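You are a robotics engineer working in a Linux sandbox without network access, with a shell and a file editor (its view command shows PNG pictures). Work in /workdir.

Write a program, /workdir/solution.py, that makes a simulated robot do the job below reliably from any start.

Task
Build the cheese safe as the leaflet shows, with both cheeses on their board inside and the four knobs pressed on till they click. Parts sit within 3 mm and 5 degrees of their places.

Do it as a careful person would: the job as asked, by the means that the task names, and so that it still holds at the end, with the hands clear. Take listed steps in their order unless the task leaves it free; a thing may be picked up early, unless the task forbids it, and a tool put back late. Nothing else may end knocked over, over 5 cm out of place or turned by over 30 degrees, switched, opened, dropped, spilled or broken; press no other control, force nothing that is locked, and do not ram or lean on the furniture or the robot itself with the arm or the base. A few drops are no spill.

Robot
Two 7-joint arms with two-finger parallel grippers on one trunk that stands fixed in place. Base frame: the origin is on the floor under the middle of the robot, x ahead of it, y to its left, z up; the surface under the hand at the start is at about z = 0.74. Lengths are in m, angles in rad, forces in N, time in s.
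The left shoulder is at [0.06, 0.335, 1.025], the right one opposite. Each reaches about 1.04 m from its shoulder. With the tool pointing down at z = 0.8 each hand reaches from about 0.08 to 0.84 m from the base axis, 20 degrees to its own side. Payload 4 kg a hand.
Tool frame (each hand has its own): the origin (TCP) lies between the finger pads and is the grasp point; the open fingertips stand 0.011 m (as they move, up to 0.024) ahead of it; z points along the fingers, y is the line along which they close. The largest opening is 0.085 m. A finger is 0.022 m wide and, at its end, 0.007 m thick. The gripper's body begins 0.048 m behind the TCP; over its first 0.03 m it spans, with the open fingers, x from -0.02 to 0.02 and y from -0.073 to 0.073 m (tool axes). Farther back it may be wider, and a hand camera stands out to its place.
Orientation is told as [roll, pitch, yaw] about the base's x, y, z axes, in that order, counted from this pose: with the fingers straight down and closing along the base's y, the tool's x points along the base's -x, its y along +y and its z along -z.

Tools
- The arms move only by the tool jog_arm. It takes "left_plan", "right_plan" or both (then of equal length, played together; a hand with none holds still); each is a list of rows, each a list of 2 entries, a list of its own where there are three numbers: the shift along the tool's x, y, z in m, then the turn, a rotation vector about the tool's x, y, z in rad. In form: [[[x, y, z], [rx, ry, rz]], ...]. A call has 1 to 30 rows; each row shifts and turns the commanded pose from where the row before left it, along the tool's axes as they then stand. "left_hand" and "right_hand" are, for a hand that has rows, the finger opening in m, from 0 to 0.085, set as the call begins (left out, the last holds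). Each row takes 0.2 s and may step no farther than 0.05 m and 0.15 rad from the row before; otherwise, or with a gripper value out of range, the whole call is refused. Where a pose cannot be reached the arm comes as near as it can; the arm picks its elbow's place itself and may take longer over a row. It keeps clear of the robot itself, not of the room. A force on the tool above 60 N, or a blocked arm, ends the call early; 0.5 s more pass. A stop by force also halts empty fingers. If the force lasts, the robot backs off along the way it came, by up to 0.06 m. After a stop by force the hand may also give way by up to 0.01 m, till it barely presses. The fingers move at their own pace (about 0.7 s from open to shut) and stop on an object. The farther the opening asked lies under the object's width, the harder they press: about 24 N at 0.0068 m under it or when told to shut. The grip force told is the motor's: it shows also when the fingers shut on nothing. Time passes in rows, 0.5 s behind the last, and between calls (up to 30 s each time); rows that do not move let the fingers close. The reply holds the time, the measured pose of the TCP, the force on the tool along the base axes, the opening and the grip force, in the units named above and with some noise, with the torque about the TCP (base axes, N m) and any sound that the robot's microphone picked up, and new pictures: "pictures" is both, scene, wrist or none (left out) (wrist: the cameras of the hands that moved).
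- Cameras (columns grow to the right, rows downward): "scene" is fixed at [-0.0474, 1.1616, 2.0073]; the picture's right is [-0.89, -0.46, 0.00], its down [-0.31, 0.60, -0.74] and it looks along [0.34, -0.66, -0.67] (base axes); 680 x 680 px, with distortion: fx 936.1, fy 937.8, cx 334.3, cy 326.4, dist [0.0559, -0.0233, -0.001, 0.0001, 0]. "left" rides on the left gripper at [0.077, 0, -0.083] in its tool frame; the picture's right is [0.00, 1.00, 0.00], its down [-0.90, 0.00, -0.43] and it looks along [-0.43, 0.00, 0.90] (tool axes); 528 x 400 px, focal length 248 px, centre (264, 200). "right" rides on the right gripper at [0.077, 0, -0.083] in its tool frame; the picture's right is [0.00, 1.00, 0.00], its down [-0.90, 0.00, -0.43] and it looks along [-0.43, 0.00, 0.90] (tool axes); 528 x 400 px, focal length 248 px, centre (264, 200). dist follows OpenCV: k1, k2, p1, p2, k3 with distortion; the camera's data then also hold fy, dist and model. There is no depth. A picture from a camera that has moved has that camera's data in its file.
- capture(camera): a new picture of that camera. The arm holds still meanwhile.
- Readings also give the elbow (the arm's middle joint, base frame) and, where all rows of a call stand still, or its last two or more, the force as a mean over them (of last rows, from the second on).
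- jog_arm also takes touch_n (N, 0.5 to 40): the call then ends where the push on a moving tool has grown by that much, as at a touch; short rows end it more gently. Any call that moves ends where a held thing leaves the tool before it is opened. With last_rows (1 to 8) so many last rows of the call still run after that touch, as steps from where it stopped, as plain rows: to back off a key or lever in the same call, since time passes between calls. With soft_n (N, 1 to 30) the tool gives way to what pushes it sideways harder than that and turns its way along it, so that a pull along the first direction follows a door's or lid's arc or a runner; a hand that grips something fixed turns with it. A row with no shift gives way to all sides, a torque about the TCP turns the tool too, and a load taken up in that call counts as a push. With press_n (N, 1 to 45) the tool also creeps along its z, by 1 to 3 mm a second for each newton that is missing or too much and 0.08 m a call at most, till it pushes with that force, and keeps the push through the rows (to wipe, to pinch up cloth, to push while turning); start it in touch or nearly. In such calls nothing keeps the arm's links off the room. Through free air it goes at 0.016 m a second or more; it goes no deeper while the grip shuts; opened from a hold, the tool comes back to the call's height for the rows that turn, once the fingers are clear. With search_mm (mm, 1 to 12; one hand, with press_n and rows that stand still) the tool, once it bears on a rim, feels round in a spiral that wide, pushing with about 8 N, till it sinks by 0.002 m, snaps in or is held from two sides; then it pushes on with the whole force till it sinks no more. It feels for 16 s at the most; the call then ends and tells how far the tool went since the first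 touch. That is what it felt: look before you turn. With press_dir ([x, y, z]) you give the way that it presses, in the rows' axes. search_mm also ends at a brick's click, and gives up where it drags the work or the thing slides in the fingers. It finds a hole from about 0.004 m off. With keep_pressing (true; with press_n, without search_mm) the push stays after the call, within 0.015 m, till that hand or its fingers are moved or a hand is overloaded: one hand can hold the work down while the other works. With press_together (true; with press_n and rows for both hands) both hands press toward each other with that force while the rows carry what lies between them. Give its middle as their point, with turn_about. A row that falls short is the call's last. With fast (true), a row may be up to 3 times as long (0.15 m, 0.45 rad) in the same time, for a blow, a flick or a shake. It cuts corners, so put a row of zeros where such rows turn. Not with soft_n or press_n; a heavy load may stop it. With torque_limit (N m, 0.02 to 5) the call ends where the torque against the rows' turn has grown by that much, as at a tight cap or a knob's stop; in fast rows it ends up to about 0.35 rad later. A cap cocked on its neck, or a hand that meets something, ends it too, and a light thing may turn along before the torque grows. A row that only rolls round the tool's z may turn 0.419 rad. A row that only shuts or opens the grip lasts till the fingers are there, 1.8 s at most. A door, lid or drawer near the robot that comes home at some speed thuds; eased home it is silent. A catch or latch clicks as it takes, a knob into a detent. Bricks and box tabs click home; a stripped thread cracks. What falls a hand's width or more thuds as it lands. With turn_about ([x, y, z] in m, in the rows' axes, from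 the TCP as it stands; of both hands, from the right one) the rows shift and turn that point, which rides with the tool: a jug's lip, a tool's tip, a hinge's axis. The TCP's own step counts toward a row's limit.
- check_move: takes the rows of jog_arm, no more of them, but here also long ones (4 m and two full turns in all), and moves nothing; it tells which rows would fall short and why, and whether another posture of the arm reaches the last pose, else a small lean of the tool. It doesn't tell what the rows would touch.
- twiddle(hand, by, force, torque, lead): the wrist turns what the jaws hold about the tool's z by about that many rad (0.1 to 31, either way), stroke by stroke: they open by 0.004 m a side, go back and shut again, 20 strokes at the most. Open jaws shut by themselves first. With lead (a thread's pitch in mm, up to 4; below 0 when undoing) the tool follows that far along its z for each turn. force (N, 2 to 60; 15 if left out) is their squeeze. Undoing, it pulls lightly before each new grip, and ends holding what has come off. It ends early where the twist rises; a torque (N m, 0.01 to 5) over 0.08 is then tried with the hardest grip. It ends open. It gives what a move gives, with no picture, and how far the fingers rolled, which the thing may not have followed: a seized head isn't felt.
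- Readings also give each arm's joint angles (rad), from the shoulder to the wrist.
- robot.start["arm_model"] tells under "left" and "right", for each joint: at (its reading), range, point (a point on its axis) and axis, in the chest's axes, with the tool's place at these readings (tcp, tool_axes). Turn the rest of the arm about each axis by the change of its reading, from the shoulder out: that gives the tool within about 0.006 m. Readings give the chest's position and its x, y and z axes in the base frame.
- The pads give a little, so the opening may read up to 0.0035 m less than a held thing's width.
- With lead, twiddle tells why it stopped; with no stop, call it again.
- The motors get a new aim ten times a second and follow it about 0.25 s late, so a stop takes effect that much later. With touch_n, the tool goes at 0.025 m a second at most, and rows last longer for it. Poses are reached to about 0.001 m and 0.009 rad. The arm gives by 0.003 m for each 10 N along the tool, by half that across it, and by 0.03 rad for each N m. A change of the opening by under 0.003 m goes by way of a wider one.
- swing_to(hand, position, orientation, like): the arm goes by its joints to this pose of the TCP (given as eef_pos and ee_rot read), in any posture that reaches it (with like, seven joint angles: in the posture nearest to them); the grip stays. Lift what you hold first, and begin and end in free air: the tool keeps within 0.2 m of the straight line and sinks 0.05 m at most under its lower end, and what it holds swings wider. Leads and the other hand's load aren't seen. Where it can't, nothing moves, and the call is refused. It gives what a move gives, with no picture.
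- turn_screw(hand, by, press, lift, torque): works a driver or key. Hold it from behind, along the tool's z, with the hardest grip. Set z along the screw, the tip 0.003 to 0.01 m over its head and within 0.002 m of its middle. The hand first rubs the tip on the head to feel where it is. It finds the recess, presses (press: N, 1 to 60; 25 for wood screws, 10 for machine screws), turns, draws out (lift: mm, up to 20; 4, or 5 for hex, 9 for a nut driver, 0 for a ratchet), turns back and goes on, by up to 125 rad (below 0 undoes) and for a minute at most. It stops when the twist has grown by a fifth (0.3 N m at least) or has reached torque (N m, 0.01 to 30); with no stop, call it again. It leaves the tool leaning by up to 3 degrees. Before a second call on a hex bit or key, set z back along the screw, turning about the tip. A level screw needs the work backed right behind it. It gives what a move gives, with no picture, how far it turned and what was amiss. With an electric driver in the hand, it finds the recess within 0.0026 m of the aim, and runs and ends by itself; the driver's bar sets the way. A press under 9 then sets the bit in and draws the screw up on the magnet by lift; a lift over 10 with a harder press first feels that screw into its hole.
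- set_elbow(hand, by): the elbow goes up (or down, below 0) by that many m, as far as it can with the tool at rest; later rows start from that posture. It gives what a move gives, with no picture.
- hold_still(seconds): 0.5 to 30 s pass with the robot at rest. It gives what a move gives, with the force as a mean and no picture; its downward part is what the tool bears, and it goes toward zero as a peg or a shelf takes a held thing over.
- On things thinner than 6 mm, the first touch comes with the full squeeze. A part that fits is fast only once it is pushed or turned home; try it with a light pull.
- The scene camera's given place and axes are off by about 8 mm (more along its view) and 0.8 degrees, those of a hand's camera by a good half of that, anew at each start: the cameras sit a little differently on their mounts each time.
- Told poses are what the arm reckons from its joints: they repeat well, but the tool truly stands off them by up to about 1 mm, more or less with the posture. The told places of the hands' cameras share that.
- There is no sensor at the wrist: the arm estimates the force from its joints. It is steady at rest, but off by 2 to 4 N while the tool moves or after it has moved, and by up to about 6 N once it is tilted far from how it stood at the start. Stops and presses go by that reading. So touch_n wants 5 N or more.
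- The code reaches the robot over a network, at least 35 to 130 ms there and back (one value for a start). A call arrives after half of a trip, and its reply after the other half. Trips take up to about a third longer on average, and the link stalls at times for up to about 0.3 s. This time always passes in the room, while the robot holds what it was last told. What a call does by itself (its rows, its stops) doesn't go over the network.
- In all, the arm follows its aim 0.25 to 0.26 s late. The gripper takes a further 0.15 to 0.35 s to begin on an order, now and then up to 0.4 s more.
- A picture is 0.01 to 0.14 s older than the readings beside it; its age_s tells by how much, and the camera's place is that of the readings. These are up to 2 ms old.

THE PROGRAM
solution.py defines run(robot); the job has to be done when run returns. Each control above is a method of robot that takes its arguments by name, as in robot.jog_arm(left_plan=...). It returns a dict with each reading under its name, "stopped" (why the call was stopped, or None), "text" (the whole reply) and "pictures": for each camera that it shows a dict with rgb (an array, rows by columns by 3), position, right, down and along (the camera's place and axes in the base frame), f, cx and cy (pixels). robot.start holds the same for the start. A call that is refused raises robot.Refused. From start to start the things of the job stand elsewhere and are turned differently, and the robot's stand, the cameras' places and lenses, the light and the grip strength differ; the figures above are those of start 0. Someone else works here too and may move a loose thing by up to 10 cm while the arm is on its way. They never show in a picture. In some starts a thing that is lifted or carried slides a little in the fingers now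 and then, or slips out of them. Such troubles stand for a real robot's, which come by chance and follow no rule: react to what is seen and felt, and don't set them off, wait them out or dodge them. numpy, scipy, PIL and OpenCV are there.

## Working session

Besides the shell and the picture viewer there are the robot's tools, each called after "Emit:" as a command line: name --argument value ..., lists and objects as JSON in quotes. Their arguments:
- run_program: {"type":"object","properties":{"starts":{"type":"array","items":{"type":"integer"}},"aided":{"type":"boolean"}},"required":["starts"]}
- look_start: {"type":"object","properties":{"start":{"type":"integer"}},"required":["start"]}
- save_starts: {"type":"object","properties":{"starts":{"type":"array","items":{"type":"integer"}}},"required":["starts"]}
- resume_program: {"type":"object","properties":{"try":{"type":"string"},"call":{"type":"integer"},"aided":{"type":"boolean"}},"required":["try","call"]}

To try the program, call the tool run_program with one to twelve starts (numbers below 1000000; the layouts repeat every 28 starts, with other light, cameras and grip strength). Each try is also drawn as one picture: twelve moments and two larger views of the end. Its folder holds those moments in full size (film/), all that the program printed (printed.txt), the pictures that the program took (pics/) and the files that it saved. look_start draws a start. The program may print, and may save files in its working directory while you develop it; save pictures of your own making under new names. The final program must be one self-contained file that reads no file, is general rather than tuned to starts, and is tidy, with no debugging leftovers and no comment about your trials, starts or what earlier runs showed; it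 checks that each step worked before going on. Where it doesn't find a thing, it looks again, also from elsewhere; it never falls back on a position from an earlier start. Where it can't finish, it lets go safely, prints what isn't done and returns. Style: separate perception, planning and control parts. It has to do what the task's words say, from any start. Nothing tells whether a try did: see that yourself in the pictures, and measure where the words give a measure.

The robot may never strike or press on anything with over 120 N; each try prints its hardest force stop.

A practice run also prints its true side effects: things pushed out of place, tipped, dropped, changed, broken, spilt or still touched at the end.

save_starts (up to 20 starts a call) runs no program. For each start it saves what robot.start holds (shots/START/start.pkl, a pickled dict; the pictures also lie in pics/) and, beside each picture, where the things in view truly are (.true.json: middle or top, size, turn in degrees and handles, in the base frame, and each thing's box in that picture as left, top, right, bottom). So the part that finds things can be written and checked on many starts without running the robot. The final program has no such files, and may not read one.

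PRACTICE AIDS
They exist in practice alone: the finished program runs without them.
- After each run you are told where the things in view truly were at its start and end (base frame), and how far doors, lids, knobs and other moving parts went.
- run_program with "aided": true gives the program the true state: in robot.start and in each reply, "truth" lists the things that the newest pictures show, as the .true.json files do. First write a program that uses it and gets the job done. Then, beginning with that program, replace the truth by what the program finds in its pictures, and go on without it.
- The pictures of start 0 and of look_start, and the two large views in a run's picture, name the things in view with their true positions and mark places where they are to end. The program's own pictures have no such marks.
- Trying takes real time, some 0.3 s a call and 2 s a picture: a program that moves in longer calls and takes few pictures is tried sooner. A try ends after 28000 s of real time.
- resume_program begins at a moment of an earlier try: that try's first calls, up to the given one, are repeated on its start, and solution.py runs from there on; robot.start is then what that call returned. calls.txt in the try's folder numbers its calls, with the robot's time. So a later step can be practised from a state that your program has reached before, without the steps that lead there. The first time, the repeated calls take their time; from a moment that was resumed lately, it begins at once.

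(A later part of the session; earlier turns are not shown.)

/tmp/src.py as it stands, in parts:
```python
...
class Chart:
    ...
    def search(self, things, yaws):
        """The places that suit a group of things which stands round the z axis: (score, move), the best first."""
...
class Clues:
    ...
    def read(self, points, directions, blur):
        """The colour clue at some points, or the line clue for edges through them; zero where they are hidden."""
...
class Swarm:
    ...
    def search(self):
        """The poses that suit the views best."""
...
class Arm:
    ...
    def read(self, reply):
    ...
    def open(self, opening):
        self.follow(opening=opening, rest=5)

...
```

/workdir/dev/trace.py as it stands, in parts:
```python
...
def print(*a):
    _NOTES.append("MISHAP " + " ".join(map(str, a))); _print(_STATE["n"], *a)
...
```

```bash
cd /workdir/dev; sed -n 480,744p src/30_perception.py
```

```text
    def misfit(drift):
        mount, poses = placed(drift)
        errors = [(view.told @ mount @ seen - poses[index])[:3] * (0.06, 0.06, 0, 1) for view, index, seen in sightings]
        return np.r_[np.ravel(errors) / MM, drift / slack]

    drift = least_squares(misfit, np.zeros(len(slack)), loss="soft_l1", x_scale=slack).x
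    for widths in ((2, 2, 1.5, 1), (1, 0.7, 0.7)):
        camera.mount, poses = placed(drift)
        moved = [[thing.moved(now @ inverse(was)) for thing in group] for group, now, was in zip(groups, poses, frames)]
        edges, jacobians = [], []
        for view, index, _ in sightings:
            edges.append(Edges(view, moved[index], sum(moved[:index] + moved[index + 1:], []), 5))
            jacobian = np.zeros((len(edges[-1].points), len(groups) + 1, 6))
            jacobian[:, 0], jacobian[:, index + 1] = -edges[-1].jacobian(view.pose), edges[-1].jacobian(poses[index])
            jacobians.append(jacobian.reshape(-1, len(slack)))
        drift = drift + settle_on_edges(edges, jacobians, slack, drift, widths)
    camera.mount, poses = placed(drift)
    return [poses[index][2, 3] for _, index, _ in sightings]


class Bench:
    """What is known of the table and of the things on it."""

    AREA = (0.25, -0.9), (1.15, 0.7)

    def __init__(self):
        self.height = 0.74
        self.outline = None
        self.things = []

    def named(self, *names):
        return [thing for thing in self.things if thing.name in names]

    def family(self, thing):
        """A thing and all that it carries."""
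        return [thing] + [member for other in self.things if other.holder is thing for member in self.family(other)]

    def besides(self, *things):
        """The other things whose places are known."""
        return [other for other in self.things if other not in things and not other.astray]

    def move(self, thing, change):
        for member in self.family(thing):
            member.pose = change @ member.pose

    def margin(self, point):
        """How far a point lies inside the table's outline."""
        return cv2.pointPolygonTest(self.outline, (float(point[0]), float(point[1])), True)

    def places(self, group, views, known, area=AREA):
        """Where the colours suggest that a group of things stands, as it now rests: (score, move), the best first."""
        leader = group[0]
        home = upright(*-leader.centre[:2])
        turns = leader.shape.symmetry if len(group) == 1 and tilt_of(leader.pose) < 0.1 else 1
        yaws = np.arange(0, 360 / turns, 6) * DEG if turns else [0]
        places = Chart(views, *area, known).search([thing.moved(home) for thing in group], yaws)
        middle, least = leader.skin.mean(axis=0), 0.4 * leader.shape.size[:2].min()
        return [(score, move @ home) for score, move in places if self.margin(apply(move @ home, middle)) > least]

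    def find(self, group, views, known, area=AREA):
        """The best fit of a group of things at or near the places that suit its colours."""
        slack = np.maximum(ON_TABLE, np.r_[group[0].shape.size[:2] / 20, np.zeros(4)])

        def fit_from(move):
            moved = [thing.moved(move) for thing in group]
            return fit(moved, views, known, upright(*moved[0].centre, yaw_of(moved[0].pose)), slack).after(move)

        places = self.places(group, views, known, area)[:6]
        best, merit = Fit(np.eye(4), 0, 0), 0
        for score, move in places:
            if score > max(merit, 0.6 * places[0][0]):
                found = fit_from(move)
                if found.support < SURE:
                    others = [shifted(move, turn(angle * DEG * Z) @ X * 14 * MM) for angle in range(0, 360, 60)]
                    others += [turned(move, np.pi * Z, apply(move, group[0].centre))] * (group[0].shape is POST_RACK)
                    found = fit_from(max(found, *map(fit_from, others), key=lambda found: found.merit).change)
                if score * found.support > merit:
                    best, merit = found, score * found.support
        return best

    def face_grooves(self, post, views):
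        """Turns a post's model by quarter turns till its grooves lie where the views show dark strips."""
        strip = np.array([(11, 0, z) for z in range(30, 101, 10)] + [(8, 0, POST_TOP + 0.1)] * 3) * MM
        darkness = np.zeros(4)
        for quarter, view in itertools.product(range(4), views):
            frame = post.pose @ upright(yaw=quarter * np.pi / 2)
            points = apply(frame, strip[:, None] + np.outer((-7.2, 0, 7.2), Y) * MM)
            seen = view.shows(points.reshape(-1, 3), [post, *self.besides(post)]).reshape(-1, 3).all(axis=1)
            pixels = view.project(points)
            left, middle, right = np.log(sample(view.rgb, pixels).sum(axis=2) + 20).T
            width = np.linalg.norm(pixels[:, 0] - pixels[:, 2], axis=1)
            darkness[quarter] += np.sum(seen * width * (np.clip(np.minimum(left, right) - middle, 0, 0.5) - 0.15))
        post.pose = post.pose @ upright(yaw=np.argmax(darkness + np.roll(darkness, -1) + (5, 0, 0, 0)) * np.pi / 2)

    def face_top(self, cheese, view):
        """Turns the model of a standing cheese over if a close view shows its foot, the wider face, uppermost."""
        places = cheese.pose, cheese.pose @ CHEESE.flip
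        top, foot = (self.support_at(cheese, place, [view], UNMOVED) for place in places)
        if foot > max(top + 0.07, LIKELY):
            cheese.pose, cheese.holder, cheese.fallen, cheese.fumbles = places[1], None, True, 1

    def calibrate(self, views, landmarks):
        """Finds how the cameras sit on the hands, and how high the table is."""
        own_views = {view.camera: [other for other in views if other.camera is view.camera] for view in views}
        self.height = np.median(sum([calibrate(camera, own, landmarks) for camera, own in own_views.items()], []))

    def discover(self, views):
        """Calibrates the cameras and finds all things in the views; tells which it can't find."""
        self.things, self.outline = [], Chart(views, *self.AREA).table(self.height)
        landmarks = []
        for group in kit(self.height)[:5]:
            for _, move in self.places(group, views, sum(landmarks, []))[:1]:
                landmarks.append([thing.moved(move) for thing in group])
        self.calibrate(views, landmarks)
        self.outline, missing = Chart(views, *self.AREA).table(self.height), []
        for group in kit(self.height):
            found = self.find(group, views, self.things)
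            if found.merit < LIKELY:
                missing.append(group[0].name)
                continue
            self.things += group
            self.move(group[0], found.change)
        standing = [thing for thing in self.things if not thing.holder]
        self.calibrate(views, [self.family(thing) for thing in standing[:5]])
        for thing in standing:
            self.track(thing, views)
        for post in self.named("post"):
            self.face_grooves(post, views)
        return missing

    def track(self, thing, views, lead=0.1):
        """Refits a thing, with all that it carries, near where it is thought to be."""
        if not (thing.holder or thing.fallen):
            self.move(thing, upright(*thing.pose[:2, 3], self.height, yaw_of(thing.pose)) @ inverse(thing.pose))
        group = [member for member in self.family(thing) if member is thing or not member.astray]
        slacks = (SEATED, ASKEW) if thing.holder or thing.fallen else (UNMOVED, ON_TABLE)
        fits = [fit(group, views, self.besides(*group), thing.pose, slack) for slack in slacks]
        return self.accept(thing, *fits, lead)

    def track_held(self, thing, views, pads, rolls):
        """Refits a thing that may have rolled between the pads, slid down, or swung about them."""
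        shape, others = thing.shape, self.besides(thing)
        firm, slid = fit([thing], views, others, pads, ROLLED if rolls else HELD), Fit(np.eye(4), 0, 0)
        slack = PIVOTED if shape is ROOF else SLID if shape.symmetry else SUNK
        wide = np.arange(0.3, 1.25 if shape.slender else 0.4, 0.15)
        for swings in [(0, -0.15, 0.15), (*wide, *-wide)] if shape.symmetry else [(0,)]:
            if max(firm.merit, slid.merit) < (0.55 if slid.samples else 0.85):
                for sink, swing in itertools.product((-6, 2, 10, 18, 26), swings):
                    start = turned(pose(-sink * MM * lane(pads)), swing * pads[:3, 1], pads[:3, 3])
                    found = fit([thing.moved(start)], views, others, pads, slack).after(start)
                    slid = max(slid, found, key=lambda found: found.merit)
        return self.accept(thing, firm, slid)

    def accept(self, thing, likely, unlikely, lead=0.1):
        """Moves a thing by the likely fit, unless the other one is better by some lead; gives the chosen fit."""
        lead *= 0.5 if likely.bad else 1.5 if thing.holder else 1
        found = unlikely if unlikely.good and unlikely.support > likely.support + lead else likely
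        if found.good:
            self.move(thing, found.change)
        return found

    def support_at(self, part, place, views, slack=SEATED):
        """How well the views agree with a part at a certain pose."""
        return fit([Thing(part.name, part.shape, place)], views, self.besides(part), place, slack).merit

    def track_guide(self, guide, drawn, view):
        """Refits a part that guides another, starting from its drawn place, if enough of it is in view."""
        change = drawn @ inverse(guide.pose)
        found = fit([guide.moved(change)], [view], self.besides(guide), drawn, SEATED)
        if found.good and found.samples >= 40:
            guide.pose = found.change @ drawn

    def discord(self, thing, view):
        """The fit of a thing, which one arm has measured, to a view from the other arm."""
        group = self.family(thing)
        return fit(group, [view], self.besides(*group), pose(group[-1].centre), OTHER_ARM)

    def relocate(self, thing, views, distance):
        """Searches the views for a thing that has been moved by up to that distance; tells whether it is found."""
        group = self.family(thing)
        reach = distance + np.linalg.norm(thing.shape.size[:2]) / 2
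        found = self.find(group, views, self.besides(*group), (thing.centre[:2] - reach, thing.centre[:2] + reach))
        if found.merit > LIKELY:
            self.move(thing, found.change)
        return found.merit > LIKELY

    def sightings(self, part, views, swarm):
        """Where a part may be, each place with its merit: in its haunts, upright on the table, or lying in any way."""
        others, shape = self.besides(part), part.shape
        for holder, offset in (part.haunt, *part.haunts):
            trial = Thing(part.name, shape, holder.pose @ offset if holder else offset, holder)
            slacks = (SEATED, ASKEW) if holder or tilt_of(trial.pose) > 0.1 else (UNMOVED, ON_TABLE)
            found = self.accept(trial, *[fit([trial], views, others, trial.pose, slack) for slack in slacks])
            yield found.merit + (0.1 if holder else 0.02), trial
        if not shape.slender:
            trial = Thing(part.name, shape, upright(z=self.height))
            found = self.find([trial], views, others)
            yield found.merit + 0.02, trial.moved(found.change)
        slack = np.r_[np.full(3, 2.5 * MM), 2.5 * MM / shape.radii]
        for guise in itertools.chain(*map(swarm.guises, swarm.search())):
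            trial = Thing(part.name, shape, guise)
            for _ in range(2):
                found = fit([trial], views, others, trial.pose @ pose(shape.centre), slack)
                trial = trial.moved(found.change)
            yield found.merit, trial

    def has_room(self, trial, others):
        """Whether a part can be at a pose: over the table, not where its twin is, and not sunk into other things."""
        if trial.skin[:, 2].min() < self.height - 4 * MM or self.margin(trial.centre) < 0:
            return False
        if trial.holder or trial.shape.symmetry:
            twins = [other for other in others if other.shape is trial.shape]
            return all(np.linalg.norm(twin.centre - trial.centre) > 5 * MM for twin in twins)
        return all(other.distance(trial.centre) > trial.shape.size.min() / 2 - 3 * MM for other in others)

    def recover(self, part, views):
        """Searches the views for a part that may have fallen; tells whether it is found.

        A faint sighting will do where other views have shown the same. A cheese on its side leans toward its top.
        """
        def near(points, distance):
            return any(np.linalg.norm(trial.centre - point) < distance for point in points)

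        swarm, best, most = Swarm(self, part, views), None, 0.45
        glimpses = [point for point, view in part.glimpses if view not in views]
        for merit, trial in self.sightings(part, views, swarm):
            credit = swarm.credit(trial.pose)
            worth = merit + 0.1 * credit + 0.18 * near(glimpses, 7 * MM) - 0.2 * near(part.mirages, 0.03)
            telling = merit > FOUND and (credit > 0.5 or not part.shape.symmetry)
            if telling and worth > most and self.has_room(trial, self.besides(part)):
                best, most = trial, worth
        part.glimpses += ((best.centre, views[0]),) if best else ()
        if most < 0.68:
            return False
        rise = best.pose[2, 2] * (-1 if part.shape is CHEESE and abs(best.pose[2, 2]) < 0.5 else 1)
        part.pose = best.pose @ part.shape.flip if part.shape.reversible and rise < 0 else best.pose
        standing = tilt_of(part.pose) < 0.2 and part.skin[:, 2].min() < self.height + 3 * MM
        part.holder, part.fallen = best.holder, not (standing or best.holder)
        if part.shape is POST:
            self.face_grooves(part, views)
        if not part.holder:
            self.track(part, views)
        return True

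    def misses(self, thing, views):
        """Whether a thing isn't where it should be; unless its holder keeps it fast, it is refitted too."""
        if not thing.holder or thing.shape is CHEESE:
            return self.track(thing, views).bad
        found = fit([thing], views, self.besides(thing), thing.pose, SEATED)
        return found.samples >= 50 and found.support < GONE

    def review(self, views, distance=0.5):
        """Brings all things that the views show up to date; tells which of those that are astray it can't find."""
        for thing in self.named("base", "post rack", "panel rack", "leaflet"):
            if thing.astray or self.misses(thing, views):
                thing.astray &= not (self.track(thing, views).merit > LIKELY or self.relocate(thing, views, distance))
        doubtful = [part for part in self.named(*PARTS) if not part.astray and self.misses(part, views)]
        for part in self.named(*PARTS):
            part.astray = part.astray and not self.recover(part, views)
        missing = [thing.name for thing in self.things if thing.astray]
        for part in doubtful:
            if not (missing and part.holder) and self.misses(part, views):
                self.recover(part, views)
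        return missing
```

```bash
cd /workdir/dev; awk '/^7[3-9] |^8[0-5] /,/^86 /' ../runs/036_start220/notes.txt | cut -c1-210 | head -30; echo ...; awk '/^9[8-9] /,/^127 /' ../runs/036_start220/notes.txt | cut -c1-210 | head -60
```

```text
73 jog r t305 r3 p[0.7279, -0.2368, 0.9891] F[0.7, -0.9, -0.2] w0.0851 g0.1 q3 0.39   
74 swi r t313 r0 p[0.76, -0.1988, 0.9905] F[0.3, -1.3, -0.1] w0.0851 g0.1 q3 0.01   
75 jog r t315 r7 p[0.7599, -0.1988, 0.99] F[-0.1, -1.7, 0.6] w0.0665 g0.1 q3 0.01 _hand=0.0665  
76 jog r t323 r6 p[0.76, -0.1986, 0.816] F[1.2, -0.5, 0.9] w0.0665 g0.1 q3 0.02 uch_n=12 wrist  
     fit cheese+0 v1 0.85/90 d[ 0.9 -0.5  0. ] r[-0. -0.  0.]
     fit cheese+0 v1 0.85/90 d[ 0.9 -0.5  0. ] r[-0. -0.  0.]
77 jog r t324 r1 p[0.7612, -0.1983, 0.7965] F[0.4, -0.5, 0.8] w0.0665 g0.1 q3 0.02   
78 jog r t326 r2 p[0.7613, -0.1995, 0.7653] F[0.2, -0.4, 0.6] w0.0665 g0.0 q3 0.02 uch_n=10 wrist  
     fit cheese+0 v1 0.78/95 d[-0.7  0.2 -0.5] r[-0. -0.  0.]
     fit cheese+0 v1 0.78/95 d[-0.7  0.2 -0.5] r[-0. -0.  0.]
     fit cheese+0 v1 0.78/95 d[-0.1 -0.  -0.1] r[-0. -0.  0.]
     fit cheese+0 v1 0.70/95 d[ 0.4 -0.1  0.9] r[-0. -0.  0.]
79 jog r t328 r4 p[0.7614, -0.1995, 0.7657] F[0.5, -0.2, 0.7] w0.0445 g1.1 q3 0.02 _hand=0.043  
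80 jog r t329 r4 p[0.7614, -0.1995, 0.7657] F[0.5, -0.2, 0.6] w0.0445 g1.4 q3 0.02 _hand=0.0427  
81 jog r t332 r4 p[0.7613, -0.1995, 0.7657] F[0.5, -0.4, 0.2] w0.0445 g2.9 q3 0.02 _hand=0.0424  
82 jog r t333 r6 p[0.7615, -0.199, 0.7906] F[0.1, -1.1, -0.3] w0.0426 g0.1 q3 0.02   
83 jog r t336 r5 p[0.7615, -0.199, 0.7905] F[-0.1, -1.2, -0.1] w0.0665 g0.0 q3 0.02 _hand=0.0665  
84 jog r t337 r3 p[0.7611, -0.1989, 0.8405] F[0.2, 0.0, 0.1] w0.0665 g0.1 q3 0.02   
MISHAP the cheese slipped out; looking again
85 jog r t339 r9 p[0.7989, -0.1672, 0.9354] F[-0.3, -0.1, 0.8] w0.0851 g0.0 q3 -0.04 _hand=0.085  
86 jog r t340 r2 p[0.7989, -0.1671, 0.9359] F[-0.5, 0.2, 0.5] w0.0851 g0.1 q3 -0.04 uch_n=12 wrist  
...
98 jog r t402 r1 p[0.7289, -0.5935, 0.7958] F[-1.1, -0.5, 0.8] w0.0665 g0.1 q3 0.01   
99 jog r t404 r2 p[0.7291, -0.5937, 0.7648] F[0.6, -0.3, 0.0] w0.0665 g0.1 q3 0.01 uch_n=10 wrist  
     fit cheese+0 v1 0.80/93 d[-0.2  0.3 -0.5] r[-0. -0. -0.]
     fit cheese+0 v1 0.80/93 d[-0.2  0.3 -0.5] r[-0.  0. -0.]
     fit cheese+0 v1 0.80/94 d[-0.  -0.  -0.1] r[-0. -0. -0.]
     fit cheese+0 v1 0.74/96 d[0.4 0.1 1. ] r[-0. -0. -0.]
100 jog r t406 r4 p[0.7291, -0.5937, 0.7652] F[0.3, -0.4, 0.4] w0.0445 g1.9 q3 0.01 _hand=0.043  
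101 jog r t408 r4 p[0.7291, -0.5937, 0.7652] F[0.4, -0.4, 0.5] w0.0445 g1.4 q3 0.01 _hand=0.0427  
102 jog r t410 r4 p[0.7291, -0.5937, 0.7653] F[0.4, -0.4, 1.5] w0.0437 g21.3 q3 0.01 _hand=0.0424  
103 jog r t411 r6 p[0.7276, -0.5927, 0.7638] F[-0.5, 0.5, 0.1] w0.0441 g2.9 q3 0.01  stopped in row 2 (right hand): the held thing left the tool 
104 hol r t413 r0 p[0.7278, -0.5928, 0.7643] F[-0.1, 0.4, 0.3] w0.0441 g2.3 q3 0.01 conds=0.8  
105 jog r t414 r2 p[0.7292, -0.5938, 0.7657] F[-0.3, 0.4, 0.0] w0.0441 g2.2 q3 0.01 uch_n=8  
106 jog r t416 r5 p[0.7293, -0.5938, 0.7657] F[-0.3, 0.3, 0.1] w0.0665 g0.1 q3 0.01 _hand=0.0665  
107 jog r t417 r3 p[0.7293, -0.5941, 0.8162] F[0.1, -0.3, 1.9] w0.0665 g0.0 q3 0.01   
MISHAP the cheese can't be drawn out; looking again
108 jog r t420 r14 p[0.7687, -0.562, 0.936] F[0.0, -0.6, 0.1] w0.0851 g0.0 q3 -0.07 _hand=0.085  
109 jog r t421 r2 p[0.7684, -0.5622, 0.9359] F[0.2, -0.3, 0.7] w0.0851 g0.1 q3 -0.07 uch_n=12 wrist  
110 jog r t425 r15 p[0.7682, -0.6258, 0.9352] F[0.1, -0.6, 0.9] w0.0851 g0.1 q3 0.07 _hand=0.085  
111 jog r t426 r2 p[0.7683, -0.6259, 0.9357] F[0.2, -0.7, 0.8] w0.0851 g0.1 q3 0.07 uch_n=12 wrist  
112 jog r t432 r27 p[0.698, -0.5557, 0.9355] F[0.0, 0.3, 1.1] w0.0851 g0.1 q3 -0.24 _hand=0.085  
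113 jog r t433 r2 p[0.6981, -0.5557, 0.9354] F[0.1, 0.3, 1.2] w0.0851 g0.1 q3 -0.24 uch_n=12 wrist  
114 jog r t440 r30 p[0.6982, -0.6171, 0.936] F[-0.4, 0.0, 1.1] w0.0851 g0.0 q3 0.15 _hand=0.085  
115 jog r t442 r8 p[0.6981, -0.6329, 0.9362] F[1.1, -1.5, 0.0] w0.0851 g0.0 q3 0.25 _hand=0.085  
116 jog r t443 r2 p[0.6981, -0.6325, 0.9353] F[0.7, -1.0, 0.1] w0.0851 g0.0 q3 0.25 uch_n=12 wrist  
FOUND cheese True [ 0.73  -0.593  0.754] tilt 0 fallen False holder None
PLAN cheese right pitch 5 cost 0.09h14
117 jog r t458 r23 p[0.7651, -0.1996, 0.9358] F[0.6, 0.4, 1.6] w0.0665 g0.1 q3 -0.10 _hand=0.0665  
118 jog r t464 r4 p[0.7643, -0.2001, 0.8159] F[0.6, 0.2, 1.4] w0.0665 g0.0 q3 -0.09 uch_n=12 wrist  
     fit cheese+0 v1 0.81/93 d[ 0.2 -0.5  0.1] r[-0. -0.  0.]
     fit cheese+0 v1 0.81/93 d[ 0.2 -0.5  0.1] r[-0. -0.  0.]
119 jog r t465 r1 p[0.7647, -0.2009, 0.7967] F[0.3, -0.1, 1.0] w0.0665 g0.1 q3 -0.09   
120 jog r t467 r2 p[0.7644, -0.2011, 0.7647] F[0.1, 0.0, 1.0] w0.0665 g0.0 q3 -0.09 uch_n=10 wrist  
     fit cheese+0 v1 0.80/96 d[-0.2 -0.2 -0.4] r[-0. -0.  0.]
     fit cheese+0 v1 0.80/96 d[-0.2 -0.2 -0.4] r[-0. -0.  0.]
121 jog r t469 r4 p[0.7644, -0.2011, 0.7648] F[0.0, 0.4, 1.2] w0.0441 g0.5 q3 -0.09 _hand=0.043  
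122 jog r t471 r4 p[0.7644, -0.2011, 0.7648] F[0.1, 0.3, 1.2] w0.0441 g0.6 q3 -0.09 _hand=0.0427  
123 jog r t472 r4 p[0.7644, -0.2011, 0.7649] F[-0.1, 0.2, 1.3] w0.0441 g3.9 q3 -0.09 _hand=0.0424  
124 jog r t474 r6 p[0.7643, -0.2011, 0.7896] F[0.0, -0.5, 0.7] w0.0441 g3.7 q3 -0.09   
125 jog r t476 r9 p[0.6885, -0.1793, 0.864] F[1.0, 1.6, 2.1] w0.0414 g0.1 q3 -0.11 wrist stopped in row 8 (right hand): the held thing left the tool 
126 hol r t478 r0 p[0.6885, -0.1808, 0.8622] F[0.4, 0.1, 0.7] w0.0414 g0.1 q3 -0.11 conds=0.8  
MISHAP the cheese fell out of the fingers; looking again
127 jog r t480 r8 p[0.7264, -0.1481, 0.9348] F[1.0, 0.5, 0.8] w0.0851 g0.0 q3 -0.18 _hand=0.085  
```

```bash
cd /workdir/dev; sed -n 260,604p src/60_job.py
```

```text
            target = thing.pose @ plan.grip.tool @ pose(-back * Z)
            arrived = taker.follow(target, opening=plan.grip.opening, touch_n=7, look=True)
            if (found := self.bench.discord(thing, taker.view)).good:
                thing.pose = found.change @ thing.pose
        if arrived:
            taker.shut()
        if not (arrived and taker.holds(plan.grip.width)):
            taker.open(plan.grip.opening)
            taker.follow(taker.aim @ pose(-Planner.REACH_IN * Z))
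            raise Mishap(f"the {thing.name} couldn't be handed over")
        self.load = self.gripped(plan)._replace(origin=self.load.origin)
        giver.open(plan.giver.grip.opening)
        giver.follow(giver.aim @ pose(-Planner.REACH_IN * Z), pace=0.015)
        self.use(taker)

    def above(self, plan, rise, skew):
        """The tool's pose for the held thing that far above its goal, turned by skew about the end that is in view."""
        tool = shifted(plan.seat.spun(plan.spin) @ inverse(self.load.hold), rise * Z)
        return turned(tool, skew * Z, apply(tool, 0.05 * X))

    def see_seat(self, seat):
        if seat.carrier:
            self.see(seat.carrier)
        for guide in seat.guides:
            self.bench.track_guide(guide.part, guide.drawn, self.arm.view)

    def line_up(self, plan, skew):
        """Brings the held thing down to just above the mouth of its seat, measuring both on the way."""
        arm, seat, skin = self.arm, plan.seat, plan.thing.shape.skin
        for rise in (seat.hover, seat.depth + 3 * MM):
            target = self.above(plan, rise, skew)
            sink = plan.thing.skin[:, 2].min() - apply(target @ self.load.hold, skin)[:, 2].min()
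            self.move(arm.linkage.eased(shifted(target, max(sink, 0) * Z)), target, touch_n=8, look=True)
            if seat.name != "roof":
                self.see_seat(seat)
            self.see_load()
        target, foot = self.above(plan, seat.depth + 3 * MM, skew), apply(self.load.hold, skin[skin[:, 2] < 5 * MM])
        for _ in range(3):
            astray = np.linalg.norm((apply(arm.tool, foot) - apply(target, foot))[:, :2], axis=1).max()
            if astray < 0.8 * MM and gap(arm.tool, target)[1] < 0.012:
                break
            arm.follow(between(arm.aim, arm.corrected(target), 0.7))

    def still_up(self, seat):
        """How far the held thing is above its goal."""
        self.carry()
        return self.load.thing.centre[2] - apply(seat.goal, self.load.thing.shape.centre)[2]

    def push(self, seat, force):
        """Lowers the held thing till it bears; tells how far it then is above its goal."""
        self.arm.follow(shifted(self.arm.aim, -(self.still_up(seat) + 6 * MM) * Z), touch_n=force, rest=2)
        return self.still_up(seat)

    def enter_grooves(self):
        """Lowers a panel a little way, and checks that no corner has caught on a post and swung it in the fingers."""
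        hold = self.load.hold
        free = self.arm.follow(shifted(self.arm.aim, -12 * MM * Z), touch_n=7, look=True)
        self.see_load()
        if not free or gap(hold, self.load.hold)[1] > 0.03:
            raise Mishap(f"the {self.load.thing.name} caught on a post")

    def lower(self, plan):
        """Lowers the held thing into its seat, till it is felt to be all the way in."""
        arm, seat, heard = self.arm, plan.seat, len(self.arm.sounds)
        if seat.name == "cheese":
            arm.follow(shifted(arm.aim, -self.still_up(seat) * Z), touch_n=6)
        elif not seat.carrier:
            arm.follow(shifted(arm.aim, (self.bench.height - arm.aim[2, 3]) * Z), pace=0.004, touch_n=6)
        elif seat.name == "knob":
            for force in (7, 10, 14):
                if "snap" not in arm.sounds[heard:] and (force < 14 or self.still_up(seat) < 6 * MM):
                    self.push(seat, force)
        else:
            grooved = seat.guides and "panel" in seat.name
            if grooved:
                self.enter_grooves()
            if self.push(seat, 7) > max(seat.depth / 2, 3 * MM) and not grooved:
                arm.press(12, search_mm=4)
            if self.still_up(seat) > 3 * MM:
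                self.push(seat, 10)
        short = self.still_up(seat) > np.clip(seat.depth / 2, 3.5 * MM, 7 * MM) and "snap" not in arm.sounds[heard:]
        if short and not self.looks_seated(plan):
            raise Mishap(f"the {seat.name} doesn't go in")

    def looks_seated(self, plan):
        """Whether the views show the held thing in its seat rather than where the hand has it, as after a slide."""
        self.arm.look()
        views, places = self.views(), (plan.seat.spun(plan.spin), plan.thing.pose)
        seated, held = (self.bench.support_at(plan.thing, place, views) for place in places)
        return seated > max(held + 0.05, LIKELY)

    def try_seat(self, plan, skew):
        """Carries the held thing over its seat and puts it in; tells whether the grip still allows that."""
        seat = plan.seat
        self.cross(self.above(plan, seat.hover, skew), look=True)
        if skew or "panel" in seat.name:
            self.watch(seat)
        self.carry()
        if seat.name != "roof":
            self.see_seat(seat)
        self.see_load()
        slid = np.greater(gap(self.load.actual.pads, plan.grip.pads), (3 * MM, 3 * DEG)).any()
        if slid and not self.planner.allows(plan, self.load.actual):
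            return False
        self.line_up(plan, skew)
        self.lower(plan)
        return True

    def insert(self, plan):
        """Brings the held thing into a seat and lets go of it."""
        thing, seat = plan.thing, plan.seat
        self.use(plan.arm)
        for skew in (0, 0.008, -0.008):
            try:
                if not self.try_seat(plan, skew):
                    break
                thing.pose, thing.holder, seat.part = seat.spun(plan.spin), seat.carrier, thing
                thing.fallen = thing.astray = tilt_of(thing.pose) > 0.2
                return self.let_go(plan)
            except Mishap as mishap:
                if not self.load:
                    raise
                print(f"{mishap}; trying again")
                self.arm.lift(max(seat.hover - self.still_up(seat), 5 * MM), pace=0.01)
                self.carry()
                if seat.carrier and seat.carrier.astray:
                    self.arm.lift(0.06, look=True)
                    self.carry()
                    self.bench.relocate(seat.carrier, [self.arm.view], 0.13)
                    seat.carrier.astray = False
        raise Mishap(f"the {seat.name} can't be put in")

    def let_go(self, pick):
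        """Opens the fingers, draws them off the thing and looks at it."""
        self.arm.open(pick.grip.opening)
        self.load = None
        self.arm.lift(pick.thing.skin[:, 2].max() - self.arm.tool[2, 3] + 58 * MM, look=True)

    def put_away(self):
        """Puts the held thing into its rack or on the table, or at least sets it down without a fall."""
        thing, _, grip, _ = self.load
        with suppress(Mishap):
            if plan := self.planner.stowage(self.arm, self.load):
                self.insert(plan)
        thing.astray = True
        if self.load:
            self.arm.lift(self.bench.height - thing.skin[:, 2].min(), touch_n=6)
            self.carry()
            self.let_go(Pick(0, self.arm, thing, grip))

    def bring(self, plan):
        """Carries a transfer through; the hands are empty afterwards, come what may."""
        thing = plan.thing
        thing.haunts = thing.haunt, replace(thing, pose=plan.seat.spun(plan.spin), holder=plan.seat.carrier).haunt
        try:
            self.take(plan.giver or plan)
            plan.seat.part = None
            if plan.giver:
                self.hand_over(plan)
            self.insert(plan)
        finally:
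            if self.load:
                self.put_away()

    def poke(self, pick, shift):
        """Pushes or drags a thing over the table with shut fingers, and finds it again."""
        arm, thing, way = pick.arm, pick.thing, unit(shift)
        self.reach(pick)
        thing.fumbles, start = 0, arm.tool
        if pick.grip.outward:
            arm.follow(shifted(arm.aim, -20 * MM * Z), touch_n=5, rest=2)
            arm.press(9, shifted(arm.aim, shift + 10 * MM * way), pace=0.004, rest=1)
        else:
            arm.follow(shifted(arm.aim, shift + 10 * MM * way), touch_n=7)
        thing.pose = shifted(thing.pose, (arm.tool - start)[:3, 3] * (X + Y) - 10 * MM * way)
        arm.follow(shifted(arm.aim, 2 * MM * (Z - way)), arm.linkage.eased(shifted(arm.aim, 0.07 * Z)))
        self.search(thing)

    def slide(self, carrier, shift):
        """Slides the base or a rack over the table by a part that sits in it."""
        back, plans = inverse(carrier.pose), []
        for part in self.bench.family(carrier)[1:]:
            if part.shape.symmetry:
                there = Seat(part.name, carrier, back @ shifted(part.pose, shift))
                plans.append(self.planner.transfer(self.arms, [part], there, HANDLING[part.name].grips, 0))
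        plan = min(filter(None, plans), key=lambda plan: plan.cost, default=None)
        if plan is None:
            raise Mishap(f"the {carrier.name} can't be shifted")
        self.reach(plan)
        self.arm.shut()
        way, goal = unit(shift), carrier.pose[:3, 3] + shift
        for _ in range(3):
            rest = (goal - carrier.pose[:3, 3]) @ way
            if rest > 1.5 * MM:
                self.arm.follow(shifted(self.arm.aim, rest * way), pace=0.005, look=True)
                self.bench.move(carrier, pose(rest * way))
                self.bench.track(carrier, [self.arm.view], lead=0)
        self.arm.follow(shifted(self.arm.aim, -3 * MM * way))
        self.let_go(plan)
        self.see(plan.thing)


class Builder(Handler):
    """Takes the leaflet's steps one by one, looking before and after each."""

    TRIES = 14

    def __init__(self, robot):
        super().__init__(robot)
        self.seats = []
        self.homes = {}

    @property
    def open_seats(self):
        return [seat for seat in self.seats if not seat.done]

    def loose_parts(self, name):
        return [thing for thing in self.bench.named(name) if all(seat.part is not thing for seat in self.seats)]

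    def bring_nearer(self, base):
        """Slides the base nearer, by the board in it, if the arms can't reach all seats; tells whether it did."""
        shift = self.planner.base_shift(self.arms, base, self.open_seats) if self.seats[0].done else 0 * X
        if shift.any():
            self.slide(base, shift)
        return shift.any()

    def clear_way(self, seat, parts):
        """Slides a rack aside where it bars the way to a part, or else pushes the part into the open."""
        racks = [rack for rack in self.bench.named("post rack", "panel rack") if len(self.bench.family(rack)) > 1]
        if clearing := self.planner.way_clearing(self.arms, parts, seat, racks):
            self.homes.setdefault(clearing[0], clearing[0].centre)
            self.slide(*clearing)
        elif poke := first(self.planner.poke(self.arms, part) for part in parts if not part.holder):
            self.poke(*poke)
        else:
            raise Mishap(f"no {seat.name} can be brought to its place", max(parts, key=lambda part: part.fallen))

    def tidy(self):
        """Slides the racks back that have been moved aside by more than a little."""
        while self.homes:
            rack, home = self.homes.popitem()
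            if np.linalg.norm(home - rack.centre) > 0.045:
                self.slide(rack, (home - rack.centre) * (X + Y))

    def choose(self, seat):
        """Plans the next move for a seat: with the part that is in it already, a fallen one, or any loose one."""
        def rescue(things):
            return first(self.planner.rescue(self.arms, thing, seat) for thing in things)

        for _ in range(4):
            parts = [seat.part] if seat.part else self.loose_parts(seat.name)
            fallen, standing = [part for part in parts if part.fallen], [part for part in parts if not part.fallen]
            if poke := first(self.planner.poke(self.arms, part) for part in fallen if part.fumbles >= 2):
                self.poke(*poke)
                continue
            if plan := rescue(fallen) or self.planner.transfer(self.arms, standing, seat, HANDLING[seat.name].grips):
                return plan
            if not self.bring_nearer(seat.carrier):
                if plan := rescue(standing):
                    return plan
                self.clear_way(seat, parts)
        raise Mishap(f"the way to a {seat.name} is still barred")

    def clicked(self, seat, sounds):
        """Whether a knob is fast, by what was heard; a pop that isn't its own puts the other knobs in doubt."""
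        fast = seat.clicked
        for sound in sounds:
            if sound == "pop" and not fast:
                for other in self.seats:
                    other.done &= other.name != "knob"
            fast = {"snap": True, "pop": False}.get(sound, fast)
        return fast

    def fill(self, seat):
        """Brings a part into a seat, or a step nearer to it, and checks how it sits."""
        if seat is self.seats[1]:
            self.bring_nearer(seat.carrier)
        plan = self.choose(seat)
        if plan.seat.name == "roof" and plan.seat is seat and not seat.part:
            self.use(plan.arm)
            self.travel(shifted(seat.spun(plan.spin) @ plan.grip.tool, 24 * MM * Z), plan.grip.opening)
            self.see_seat(seat)
        plan.arm.sounds.clear()
        try:
            self.bring(plan)
        finally:
            seat.clicked = seat.name == "knob" and self.clicked(seat, plan.arm.sounds)
        found = self.bench.track(plan.thing, self.views())
        if not (found.good and found.support > (0.5 if seat.name == "cheese" else 0.6) and plan.seat.holds(plan.thing)):
            raise Mishap(f"the {seat.name} needs a closer look", plan.thing)
        if plan.seat is seat:
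            if seat.name == "knob" and not seat.clicked:
                raise Mishap("the knob didn't click")
            seat.done = True
            self.tidy()

    def take_stock(self):
        """Notes which seats hold their parts, after things have been found anew.

        Where a part has been put in again and again, and still seems a little off, the pictures are trusted less.
        """
        for seat in self.seats:
            if seat.done and seat.holds(seat.part, 5 * MM, 6 * DEG):
                continue
            if seat.part and not seat.holds(seat.part, 15 * MM, 30 * DEG):
                seat.part, seat.clicked = None, False
            for part in self.loose_parts(seat.name):
                if not seat.part and seat.holds(part, 15 * MM, 30 * DEG):
                    seat.part = part
            if seat.part:
                seat.part.holder, seat.part.fallen = seat.carrier, False
            fast, leeway = seat.clicked or seat.name != "knob", np.interp(seat.tries, (1, 4), (3.5, 5)) * MM
            seat.done = bool(seat.part and seat.holds(seat.part, leeway, 6 * DEG) and fast)

    def build(self):
        self.survey(self.bench.discover)
        self.seats = leaflet_seats(self.bench.named("base")[0])
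        while self.open_seats:
            seat = self.open_seats[0]
            seat.tries += 1
            if seat.tries > self.TRIES:
                raise Mishap(f"giving up on a {seat.name}")
            try:
                self.fill(seat)
            except Mishap as mishap:
                print(f"{mishap}; looking again")
                for thing in self.bench.things:
                    if thing.astray:
                        self.search(thing)
                if seat.tries % 4 == 0:
                    self.survey(self.bench.review)
                self.take_stock()


def run(robot):
    builder = Builder(robot)
    try:
        builder.build()
    except (Mishap, ArithmeticError, LookupError, ValueError) as trouble:
        print(f"stopping: {trouble}")
    for arm in (builder.helper, builder.arm):
        with suppress(Mishap):
            builder.park(arm)
    left = [seat.name for seat in builder.open_seats] if builder.seats else list(PARTS)
    print("not in place: " + ", ".join(left) if left else "the cheese safe is built")
```

```bash
cd /workdir/dev; cat src/50_control.py; sed -n 1,165p src/60_job.py
```

```text
# ======================================================================================
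# Control
# ======================================================================================

class Arm:
    """One arm: its readings, its camera, and the motions that it makes."""

    DOWN = np.diag([-1.0, 1, -1])

    def __init__(self, robot, side):
        start = robot.start
        self.robot, self.side, self.outward = robot, side, 1 if side == "left" else -1
        self.linkage = Linkage(start["arm_model"][side], pose(start["chest position"], np.array(start["chest axes"]).T))
        self.camera, self.sounds = Camera(), []
        self.read(start)
        self.aim = self.tool

    def read(self, reply):
        own = {name.split("_", 1)[1]: value for name, value in reply.items() if name.startswith(self.side + "_")}
        self.tool = pose(own["eef_pos"], Rotation.from_euler("xyz", own["ee_rot"]).as_matrix() @ self.DOWN)
        self.angles, self.force = np.array(own["joint angles"]), np.array(own["force"])
        self.opening, self.squeeze = own["width"], own["finger_force"]
        self.stopped = reply.get("stopped")
        self.sounds += re.findall(r"\w+", str(reply.get("heard", "")))
        if picture := (reply.get("pictures") or {}).get(self.side):
            self.view = View(picture, self.camera, self.tool, self.opening)

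    def call(self, name, **arguments):
        try:
            self.read(getattr(self.robot, name)(**arguments))
        except self.robot.Refused as refusal:
            raise Mishap(f"the {self.side} arm refused a move: {refusal}") from refusal

    def swing(self, target):
        """Goes by the joints to a pose in free air, elbow up."""
        angles = self.linkage.posture(target)
        if angles is None:
            raise Mishap(f"the {self.side} arm can't reach there")
        self.sweep(target, angles)

    def sweep(self, target, angles, splits=2):
        """Goes to a pose in about that posture; where the way is refused, by way of its middle."""
        try:
            self.call("swing_to", hand=self.side, position=target[:3, 3].tolist(), like=angles.tolist(),
                      orientation=Rotation.from_matrix(target[:3, :3] @ self.DOWN).as_euler("xyz").tolist())
            self.aim = self.tool if self.stopped else target
        except Mishap:
            if not splits:
                raise
            self.unwind()
            midway = (self.angles + angles) / 2
            halfway = pose((self.tool + target)[:3, 3] / 2, self.linkage.forward(midway)[0][:3, :3])
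            self.sweep(halfway, midway, splits - 1)
            self.sweep(target, angles, splits - 1)

    def unwind(self):
        """Turns the joints off the ends of their ranges, from where no swing can start."""
        angles = np.clip(self.angles, self.linkage.low + 0.3, self.linkage.high - 0.3)
        if np.abs(angles - self.angles).max() > 0.15:
            self.follow(self.linkage.forward(angles)[0])

    def follow(self, *path, opening=None, pace=0.045, rest=1, look=False, **options):
        """Moves the tool along a path and rests for some rows; tells whether it came to the end."""
        poses = stepped([self.aim, *path], pace, 0.14)
        poses += [(poses or [self.aim])[-1]] * rest
        if opening is not None:
            options[self.side + "_hand"] = float(np.clip(opening, 0, 0.085))
        while poses:
            part, poses = poses[:30], poses[30:]
            steps = [inverse(a) @ b for a, b in zip([self.aim, *part], part)]
            rows = [[step[:3, 3].tolist(), turn_vector(step[:3, :3]).tolist()] for step in steps]
            options[self.side + "_plan"] = rows
            self.call("jog_arm", **options, **({"pictures": "wrist"} if look and not poses else {}))
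            stopped, short = self.stopped, np.max(np.divide(gap(self.tool, part[-1]), (6 * MM, 0.04)))
            if stopped and "left the tool" in stopped:
                self.call("hold_still", seconds=0.8)
            self.aim = self.tool if stopped or short > 1 else part[-1]
            if stopped or short > 2.5:
                return False
            if poses and short > 1:
                poses = stepped([self.aim, poses[0]], pace, 0.14) + poses[1:]
        return True

    def look(self):
        self.follow(look=True)
        return self.view

    def lift(self, height, **options):
        """Goes straight up, or down, leaning only where the reach calls for it."""
        path = stepped([self.aim, shifted(self.aim, height * Z)], 0.02, 1)
        return self.follow(*map(self.linkage.eased, path), **options)

    def holds(self, width):
        """Whether the fingers press on something of about that width."""
        return self.squeeze > 1 and abs(self.opening - width) < min(width / 2, 5 * MM)

    def corrected(self, target):
        """The aim that brings the tool to the target, if the arm stands off its aim as it does now."""
        return target @ inverse(self.tool) @ self.aim

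    def shut(self):
        self.follow(opening=0, rest=6)

    def open(self, opening):
        self.follow(opening=opening, rest=5)

    def grip_gently(self, width):
        """Closes the fingers on a soft thing in small steps, till they just hold it."""
        for under in np.arange(1.5, 4.5, 0.3) * MM:
            self.follow(opening=width - under, rest=4)
            if self.squeeze > 2.5:
                return

    def press(self, force, *path, rest=10, **options):
        """Pushes straight down with that force, at rest or along a path."""
        self.follow(*path, press_n=force, press_dir=(-Z @ self.aim[:3, :3]).tolist(), rest=rest, **options)
        self.aim = self.tool


# ======================================================================================
# The job
# ======================================================================================

class Worker:
    """Both arms at the bench: getting about, and finding things."""

    SURVEYS = ((((0.62, 0.06, 1.12), 0, 25), ((0.66, 0.02, 1.04), -90, 10),
                ((0.62, -0.04, 1.02), 90, 10), ((0.56, -0.12, 1.02), -140, 0)),
               (((0.56, 0.22, 1.06), -20, 15), ((0.68, -0.1, 1.04), 10, 20),
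                ((0.5, 0.05, 1.04), 140, 0), ((0.46, -0.05, 1.04), -60, 5)))

    def __init__(self, robot):
        self.arms = [Arm(robot, "left"), Arm(robot, "right")]
        self.arm, self.helper = self.arms
        self.bench = Bench()
        self.planner = Planner(self.bench)
        self.load = None
        self.watched = None

    @property
    def free_air(self):
        """The height from which on a hand may swing."""
        return self.bench.height + (0.33 if self.load else 0.25)

    def rise(self, arm, height):
        if height - arm.aim[2, 3] > 5 * MM:
            arm.lift(height - arm.aim[2, 3], rest=0)

    def park(self, arm):
        place = hand_pose((0.36, arm.outward * 0.56, 1.08), arm.outward * 0.6)
        if gap(arm.tool, place)[0] > 0.02:
            self.rise(arm, self.bench.height + 0.25)
            arm.swing(place)

    def use(self, arm):
        """Makes room for one arm by parking the other."""
        if self.watched:
            self.park(self.helper)
        self.arm, self.helper = self.arms if arm is self.arms[0] else self.arms[::-1]
        self.watched = None
        self.park(self.helper)

    def carry(self):
        """Brings the model of the held thing along with the hand, if it is still there."""
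        if self.load:
            thing, hold, grip, _ = self.load
            thing.pose = self.arm.tool @ hold
            if not self.arm.holds(grip.width):
                self.load = None
                thing.pose = shifted(thing.pose, (self.bench.height - thing.skin[:, 2].min()) * Z)
                raise Mishap(f"the {thing.name} fell out of the fingers", thing)

    def move(self, *path, **options):
        """Follows a path on which nothing should be met."""
        arrived = self.arm.follow(*path, **options)
        self.carry()
        if not arrived:
            raise Mishap(f"the {self.arm.side} arm was stopped on its way")

    def cross(self, end, opening=None, look=False):
        """Goes over all things till the hand is above a pose; gives the rest of the way down."""
        arm = self.arm
        spread = round(opening or arm.opening, 3)
        route = self.planner.route(arm.linkage, arm.angles, arm.aim, end, spread, self.load)
        if route is None or not self.load and abs(arm.angles[2]) > 0.35:
            if gateway := self.planner.gateway(arm.linkage, end, self.free_air, spread, self.load):
                self.rise(arm, self.free_air)
                self.carry()
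                arm.swing(gateway[0])
                route = gateway[1]
        if route is None:
            raise Mishap(f"there is no way for the {arm.side} arm")
        self.move(*route[0], opening=opening, pace=0.026 if self.load else 0.048, look=look)
        return route[1]

    def travel(self, end, opening=None):
        """Goes over all things to a pose, feeling its way down, and looks from there."""
        self.move(*self.cross(end, opening), touch_n=12, look=True)

    def overview(self, survey):
        """Pictures of the whole table, from both hands."""
        views = []
        for arm, middle in zip(self.arms, (0.15, -0.3)):
            self.use(arm)
            self.rise(arm, self.free_air)
            for (x, y, z), heading, pitch in survey:
                arm.swing(hand_pose((x, middle + arm.outward * y, z), arm.outward * heading * DEG, pitch * DEG))
                views.append(arm.look())
        return views

    def survey(self, study):
        """Has a method of the bench study the whole table, from more sides if it misses something."""
        views = []
        for survey in self.SURVEYS:
            views += self.overview(survey)
            missing = study(views)
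            if not missing:
                return
        raise Mishap("not found: " + ", ".join(missing))

    def look_round(self, thing, spot):
        """Studies the table round a spot from several sides."""
        views = []
        for arm, lookout in self.planner.lookouts(self.arms, thing, spot):
            with suppress(Mishap):
                self.use(arm)
                self.travel(lookout, 0.085)
                views.append(arm.view)
        if views:
            self.bench.review(views, 0.15)

    def comb(self, thing):
        """Searches the whole table for a thing: from above, where it was glimpsed, and in the nooks."""
        with suppress(Mishap):
            self.survey(self.bench.review)
        for spot in [point for point, _ in thing.glimpses[-1:]] + self.planner.nooks():
            if thing.astray:
                self.look_round(thing, spot)
        if thing.astray:
            raise Mishap(f"the {thing.name} is nowhere to be found")

    def search(self, thing):
        """Looks for a thing that has been moved or dropped: from round about, and else all over the table.

        What is found from afar is looked at again from nearby.
        """
        spots = []
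        while len(spots) < 4 and all(np.linalg.norm((thing.centre - spot)[:2]) > 0.05 for spot in spots):
            spots.append(thing.centre)
            thing.astray, thing.mirages = True, ()
            self.look_round(thing, thing.centre)
            if thing.astray:
                thing.mirages = spots[1:]
                self.comb(thing)

    def see(self, thing):
        """Updates a thing, and what it stands in, from the last view, in which it has to be about where it was."""
        if thing.holder:
            self.see(thing.holder)
        found = self.bench.track(thing, [self.arm.view])
        if found.bad:
            raise Mishap(f"the {thing.name} isn't where it was", thing)
        thing.astray = False
        return found

    def watch(self, seat):
        """Has the other arm look at a seat from the side."""
        if seat.carrier and not self.watched:
            point = apply(seat.goal, PARTS[seat.name].centre) + 0.75 * seat.hover * Z
            for post in self.planner.watchposts(self.helper, self.arm, point)[:5]:
                with suppress(Mishap):
                    self.helper.swing(post)
                    self.watched = seat.carrier
                    return

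    def views(self):
        """The last view, and one from the arm that watches, made to agree with it on where the carrier stands."""
        if self.watched:
            side = self.helper.look()
            found = self.bench.discord(self.watched, side)
            if found.good:
                side.told = inverse(found.change) @ side.told
```

```bash
cd /workdir/dev; cat > cg.py <<'E'
import glob,re,sys
for d in sorted(sum([glob.glob(f'/workdir/runs/{r}_start*') for r in sys.argv[1:]],[])):
    try: L=open(d+'/notes.txt').read().split('\n')
    except: continue
    out=[];cur=None
    for l in L:
        if l.startswith('PLAN'):
            cur=[] if 'cheese' in l else None
            if cur is not None: out.append(cur)
        elif cur is not None:
            m=re.match(r'(\d+) (\w+) .* w([\d.]+) g([\d.]+) q3 \S+ (.*)',l)
            if m:
                a=re.search(r'_hand=([\d.]+)',m.group(5))
                if a and float(a.group(1))<0.046: cur.append(f"{float(a.group(1))*1e3:.1f}>{float(m.group(3))*1e3:.1f}/{m.group(4)}")
                elif not a and cur and float(m.group(3))<0.046 and cur[-1]!='END': cur.append(m.group(4))
                elif a and cur: cur.append('END')
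            if l.startswith('MISHAP'): cur.append('!'+l[18:30])
            if l.startswith('FAULT'): cur.append('F')
    print(d[-12:])
    for c in out: print('   ',' '.join(x for x in c if x!='END'))
E
python cg.py 036 | cut -c1-150
```

```text
036_start204
    43.0>44.0/2.3 42.7>44.0/1.8 42.4>44.0/4.3 4.0 F 3.6 !fell out of 
    !stands other
    43.0>44.5/1.9 42.7>44.5/3.2 3.1 3.3 2.7 2.9 2.3 2.7 !needs a clos
    43.0>44.0/1.6 42.7>44.0/1.0 42.4>44.0/4.1 3.8 4.2 3.9 3.9 3.9 4.5
    43.0>44.0/1.0 42.7>44.0/1.1 42.4>44.0/4.0 4.0 4.0 4.1 3.5 3.9
    43.0>44.0/1.0 42.7>44.0/1.3 42.4>44.0/3.8 3.3 3.6 3.7 3.4 3.8
036_start215
    !isn't where 
    43.0>44.1/1.2 42.7>44.1/1.1 42.4>44.1/4.0 3.4 F 4.1 !fell out of 
    43.0>44.3/2.0 42.7>44.3/1.8 42.4>44.3/3.9 3.8 3.6 3.9 4.2 3.6 22.0>22.1/0.0 0.0 0.1 0.1 0.0>5.7/21.7 22.4 22.0 21.7 22.0>22.1/0.1 0.1
    43.0>44.1/1.5 42.7>44.1/1.1 42.4>44.1/4.1 3.6 3.8 3.7 3.9 3.8 3.4
036_start216
    43.0>44.1/2.4 42.7>44.1/2.8 2.4 F 2.6 !fell out of 
    43.0>44.1/1.7 42.7>44.1/1.5 42.4>44.1/5.7 5.2 F 5.7 !fell out of 
    43.0>44.5/2.2 42.7>44.5/2.2 42.4>44.1/5.7 6.0 5.2 5.6 5.6 5.8 5.6 5.4
    43.0>44.5/2.2 42.7>44.5/2.3 42.4>44.5/5.7 5.5 5.5 5.6 5.6 5.5
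036_start217
    !isn't where 
    43.0>44.4/2.9 3.3 F 2.7 !fell out of 
    43.0>44.4/2.0 42.7>44.4/2.4 42.4>44.4/4.7 4.2 4.9 4.5 4.3 4.2 5.0 4.9
    43.0>44.4/2.0 42.7>44.4/1.6 42.4>44.4/3.0 5.6 6.1 6.3 5.8 5.4
036_start218
    43.0>44.5/1.8 42.7>44.5/2.2 42.4>44.5/4.1 4.1 F 4.8 !fell out of 
    43.0>44.5/1.0 1.5 42.7>44.5/1.6 42.4>44.5/3.4 3.5 F 3.4 !fell out of 
    43.0>44.5/3.4 0.1 !slipped out;
    43.0>44.5/3.3 2.2 42.7>44.5/2.8 2.4 2.5 2.5 2.1 2.5 22.0>22.2/0.1 0.1 0.1 0.1 0.0>5.5/24.8 25.3 25.5 25.0 25.1 22.0>21.8/0.0 0.3
    !isn't where  !he cheese is !e: cheese, p
036_start219
    43.0>44.4/2.1 42.7>44.4/2.1 42.4>44.4/4.7 5.0 F 4.5 !fell out of 
    43.0>44.4/1.8 42.7>44.4/1.4 42.4>44.4/3.8 3.5 F 3.9 !fell out of 
    43.0>44.4/1.7 42.7>44.4/1.7 42.4>44.4/4.0 4.4 4.3 4.2 4.1 4.2 4.4
    43.0>44.4/1.9 42.7>44.4/2.4 42.4>44.4/4.5 4.6 4.9 4.2 4.4 4.5
036_start220
    43.0>44.5/2.4 42.7>44.5/1.8 42.4>44.5/3.2 3.0 F 3.3 !fell out of 
    43.0>44.5/1.1 42.7>44.5/1.4 42.4>44.5/2.9 0.1 !slipped out;
    43.0>44.5/1.9 42.7>44.5/1.4 42.4>43.7/21.3 2.9 2.3 2.2 !can't be dra
    43.0>44.1/0.5 42.7>44.1/0.6 42.4>44.1/3.9 3.7 0.1 0.1 !fell out of 
    43.0>44.5/1.5 42.7>44.5/1.5 42.4>44.1/3.6 3.9 4.0 3.5 3.9 4.0 2.0>1.1/0.1 0.0 0.1 0.0 0.1 0.1
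    43.0>44.1/1.8 42.7>44.1/1.9 42.4>44.1/3.0 3.4 3.1 3.4 2.6 3.1 !needs a clos
    43.0>44.1/0.8 42.7>44.1/0.9 42.4>44.1/4.0 4.0 0.0 !fell out of 
    43.0>44.5/1.9 42.7>44.5/2.1 42.4>44.5/4.0 4.3 3.8 3.9 3.9 4.2
    !stands other
    43.0>44.1/1.0 42.7>44.1/0.9 42.4>44.1/3.5 2.6 3.4 2.8 3.9 3.5 !needs a clos
    43.0>44.5/1.5 42.7>44.5/1.6 42.4>44.5/5.5 4.7 4.8 4.5 5.1 5.3 5.1
    43.0>44.1/0.6 42.7>44.1/1.0 42.4>44.1/3.3 3.3 2.7 2.8 3.5 3.0 2.4 2.3
036_start221
    43.0>44.0/2.4 42.7>44.0/2.9 2.4 F 1.9 !fell out of  !he cheese is !e: cheese, c
036_start222
    43.0>44.4/2.2 42.7>44.4/2.2 42.4>44.4/3.3 3.6 F 3.3 !fell out of 
    43.0>49.2/13.9 2.0 F 1.7 !fell out of 
    !stands other
    43.0>44.4/2.4 42.7>44.4/1.9 42.4>44.4/3.8 4.3 4.1 3.9 4.1 3.7 4.6 3.6
    !stands other
    43.0>44.4/1.8 42.7>44.4/2.1 42.4>44.4/4.1 4.1 4.0 4.3 4.0 3.7 !needs a clos
    43.0>43.9/2.0 42.7>43.9/1.2 42.4>43.9/3.3 3.3 3.4 3.3 3.5 3.9
    43.0>44.4/5.3 2.4 42.7>44.4/2.5 42.4>44.4/3.9 4.2 4.1 4.2 4.7 5.0 3.8 4.3
    43.0>44.4/3.7 3.2 3.5 3.0 3.4 3.1 3.0 2.8
036_start223
    !isn't where 
    43.0>44.5/1.7 42.7>44.5/1.9 42.4>44.5/3.7 3.4 F 3.2 !fell out of 
    !stands other
    43.0>44.5/2.0 42.7>44.5/2.0 42.4>44.5/3.5 4.1 3.8 3.9 3.5 3.5 3.9 !needs a clos
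    43.0>44.5/2.0 42.7>44.5/2.1 42.4>44.5/4.7 0.1 !slipped out;
    43.0>44.5/1.8 42.7>44.5/2.2 42.4>44.5/3.6 4.1 4.0 3.4 3.8 4.3 4.4
    43.0>44.0/2.3 42.7>44.0/2.7 2.3 2.1 1.6 2.7 1.8
    43.0>44.0/1.3 42.7>44.0/1.2 42.4>44.0/4.1 4.3 4.2 3.7 3.2 3.3
```

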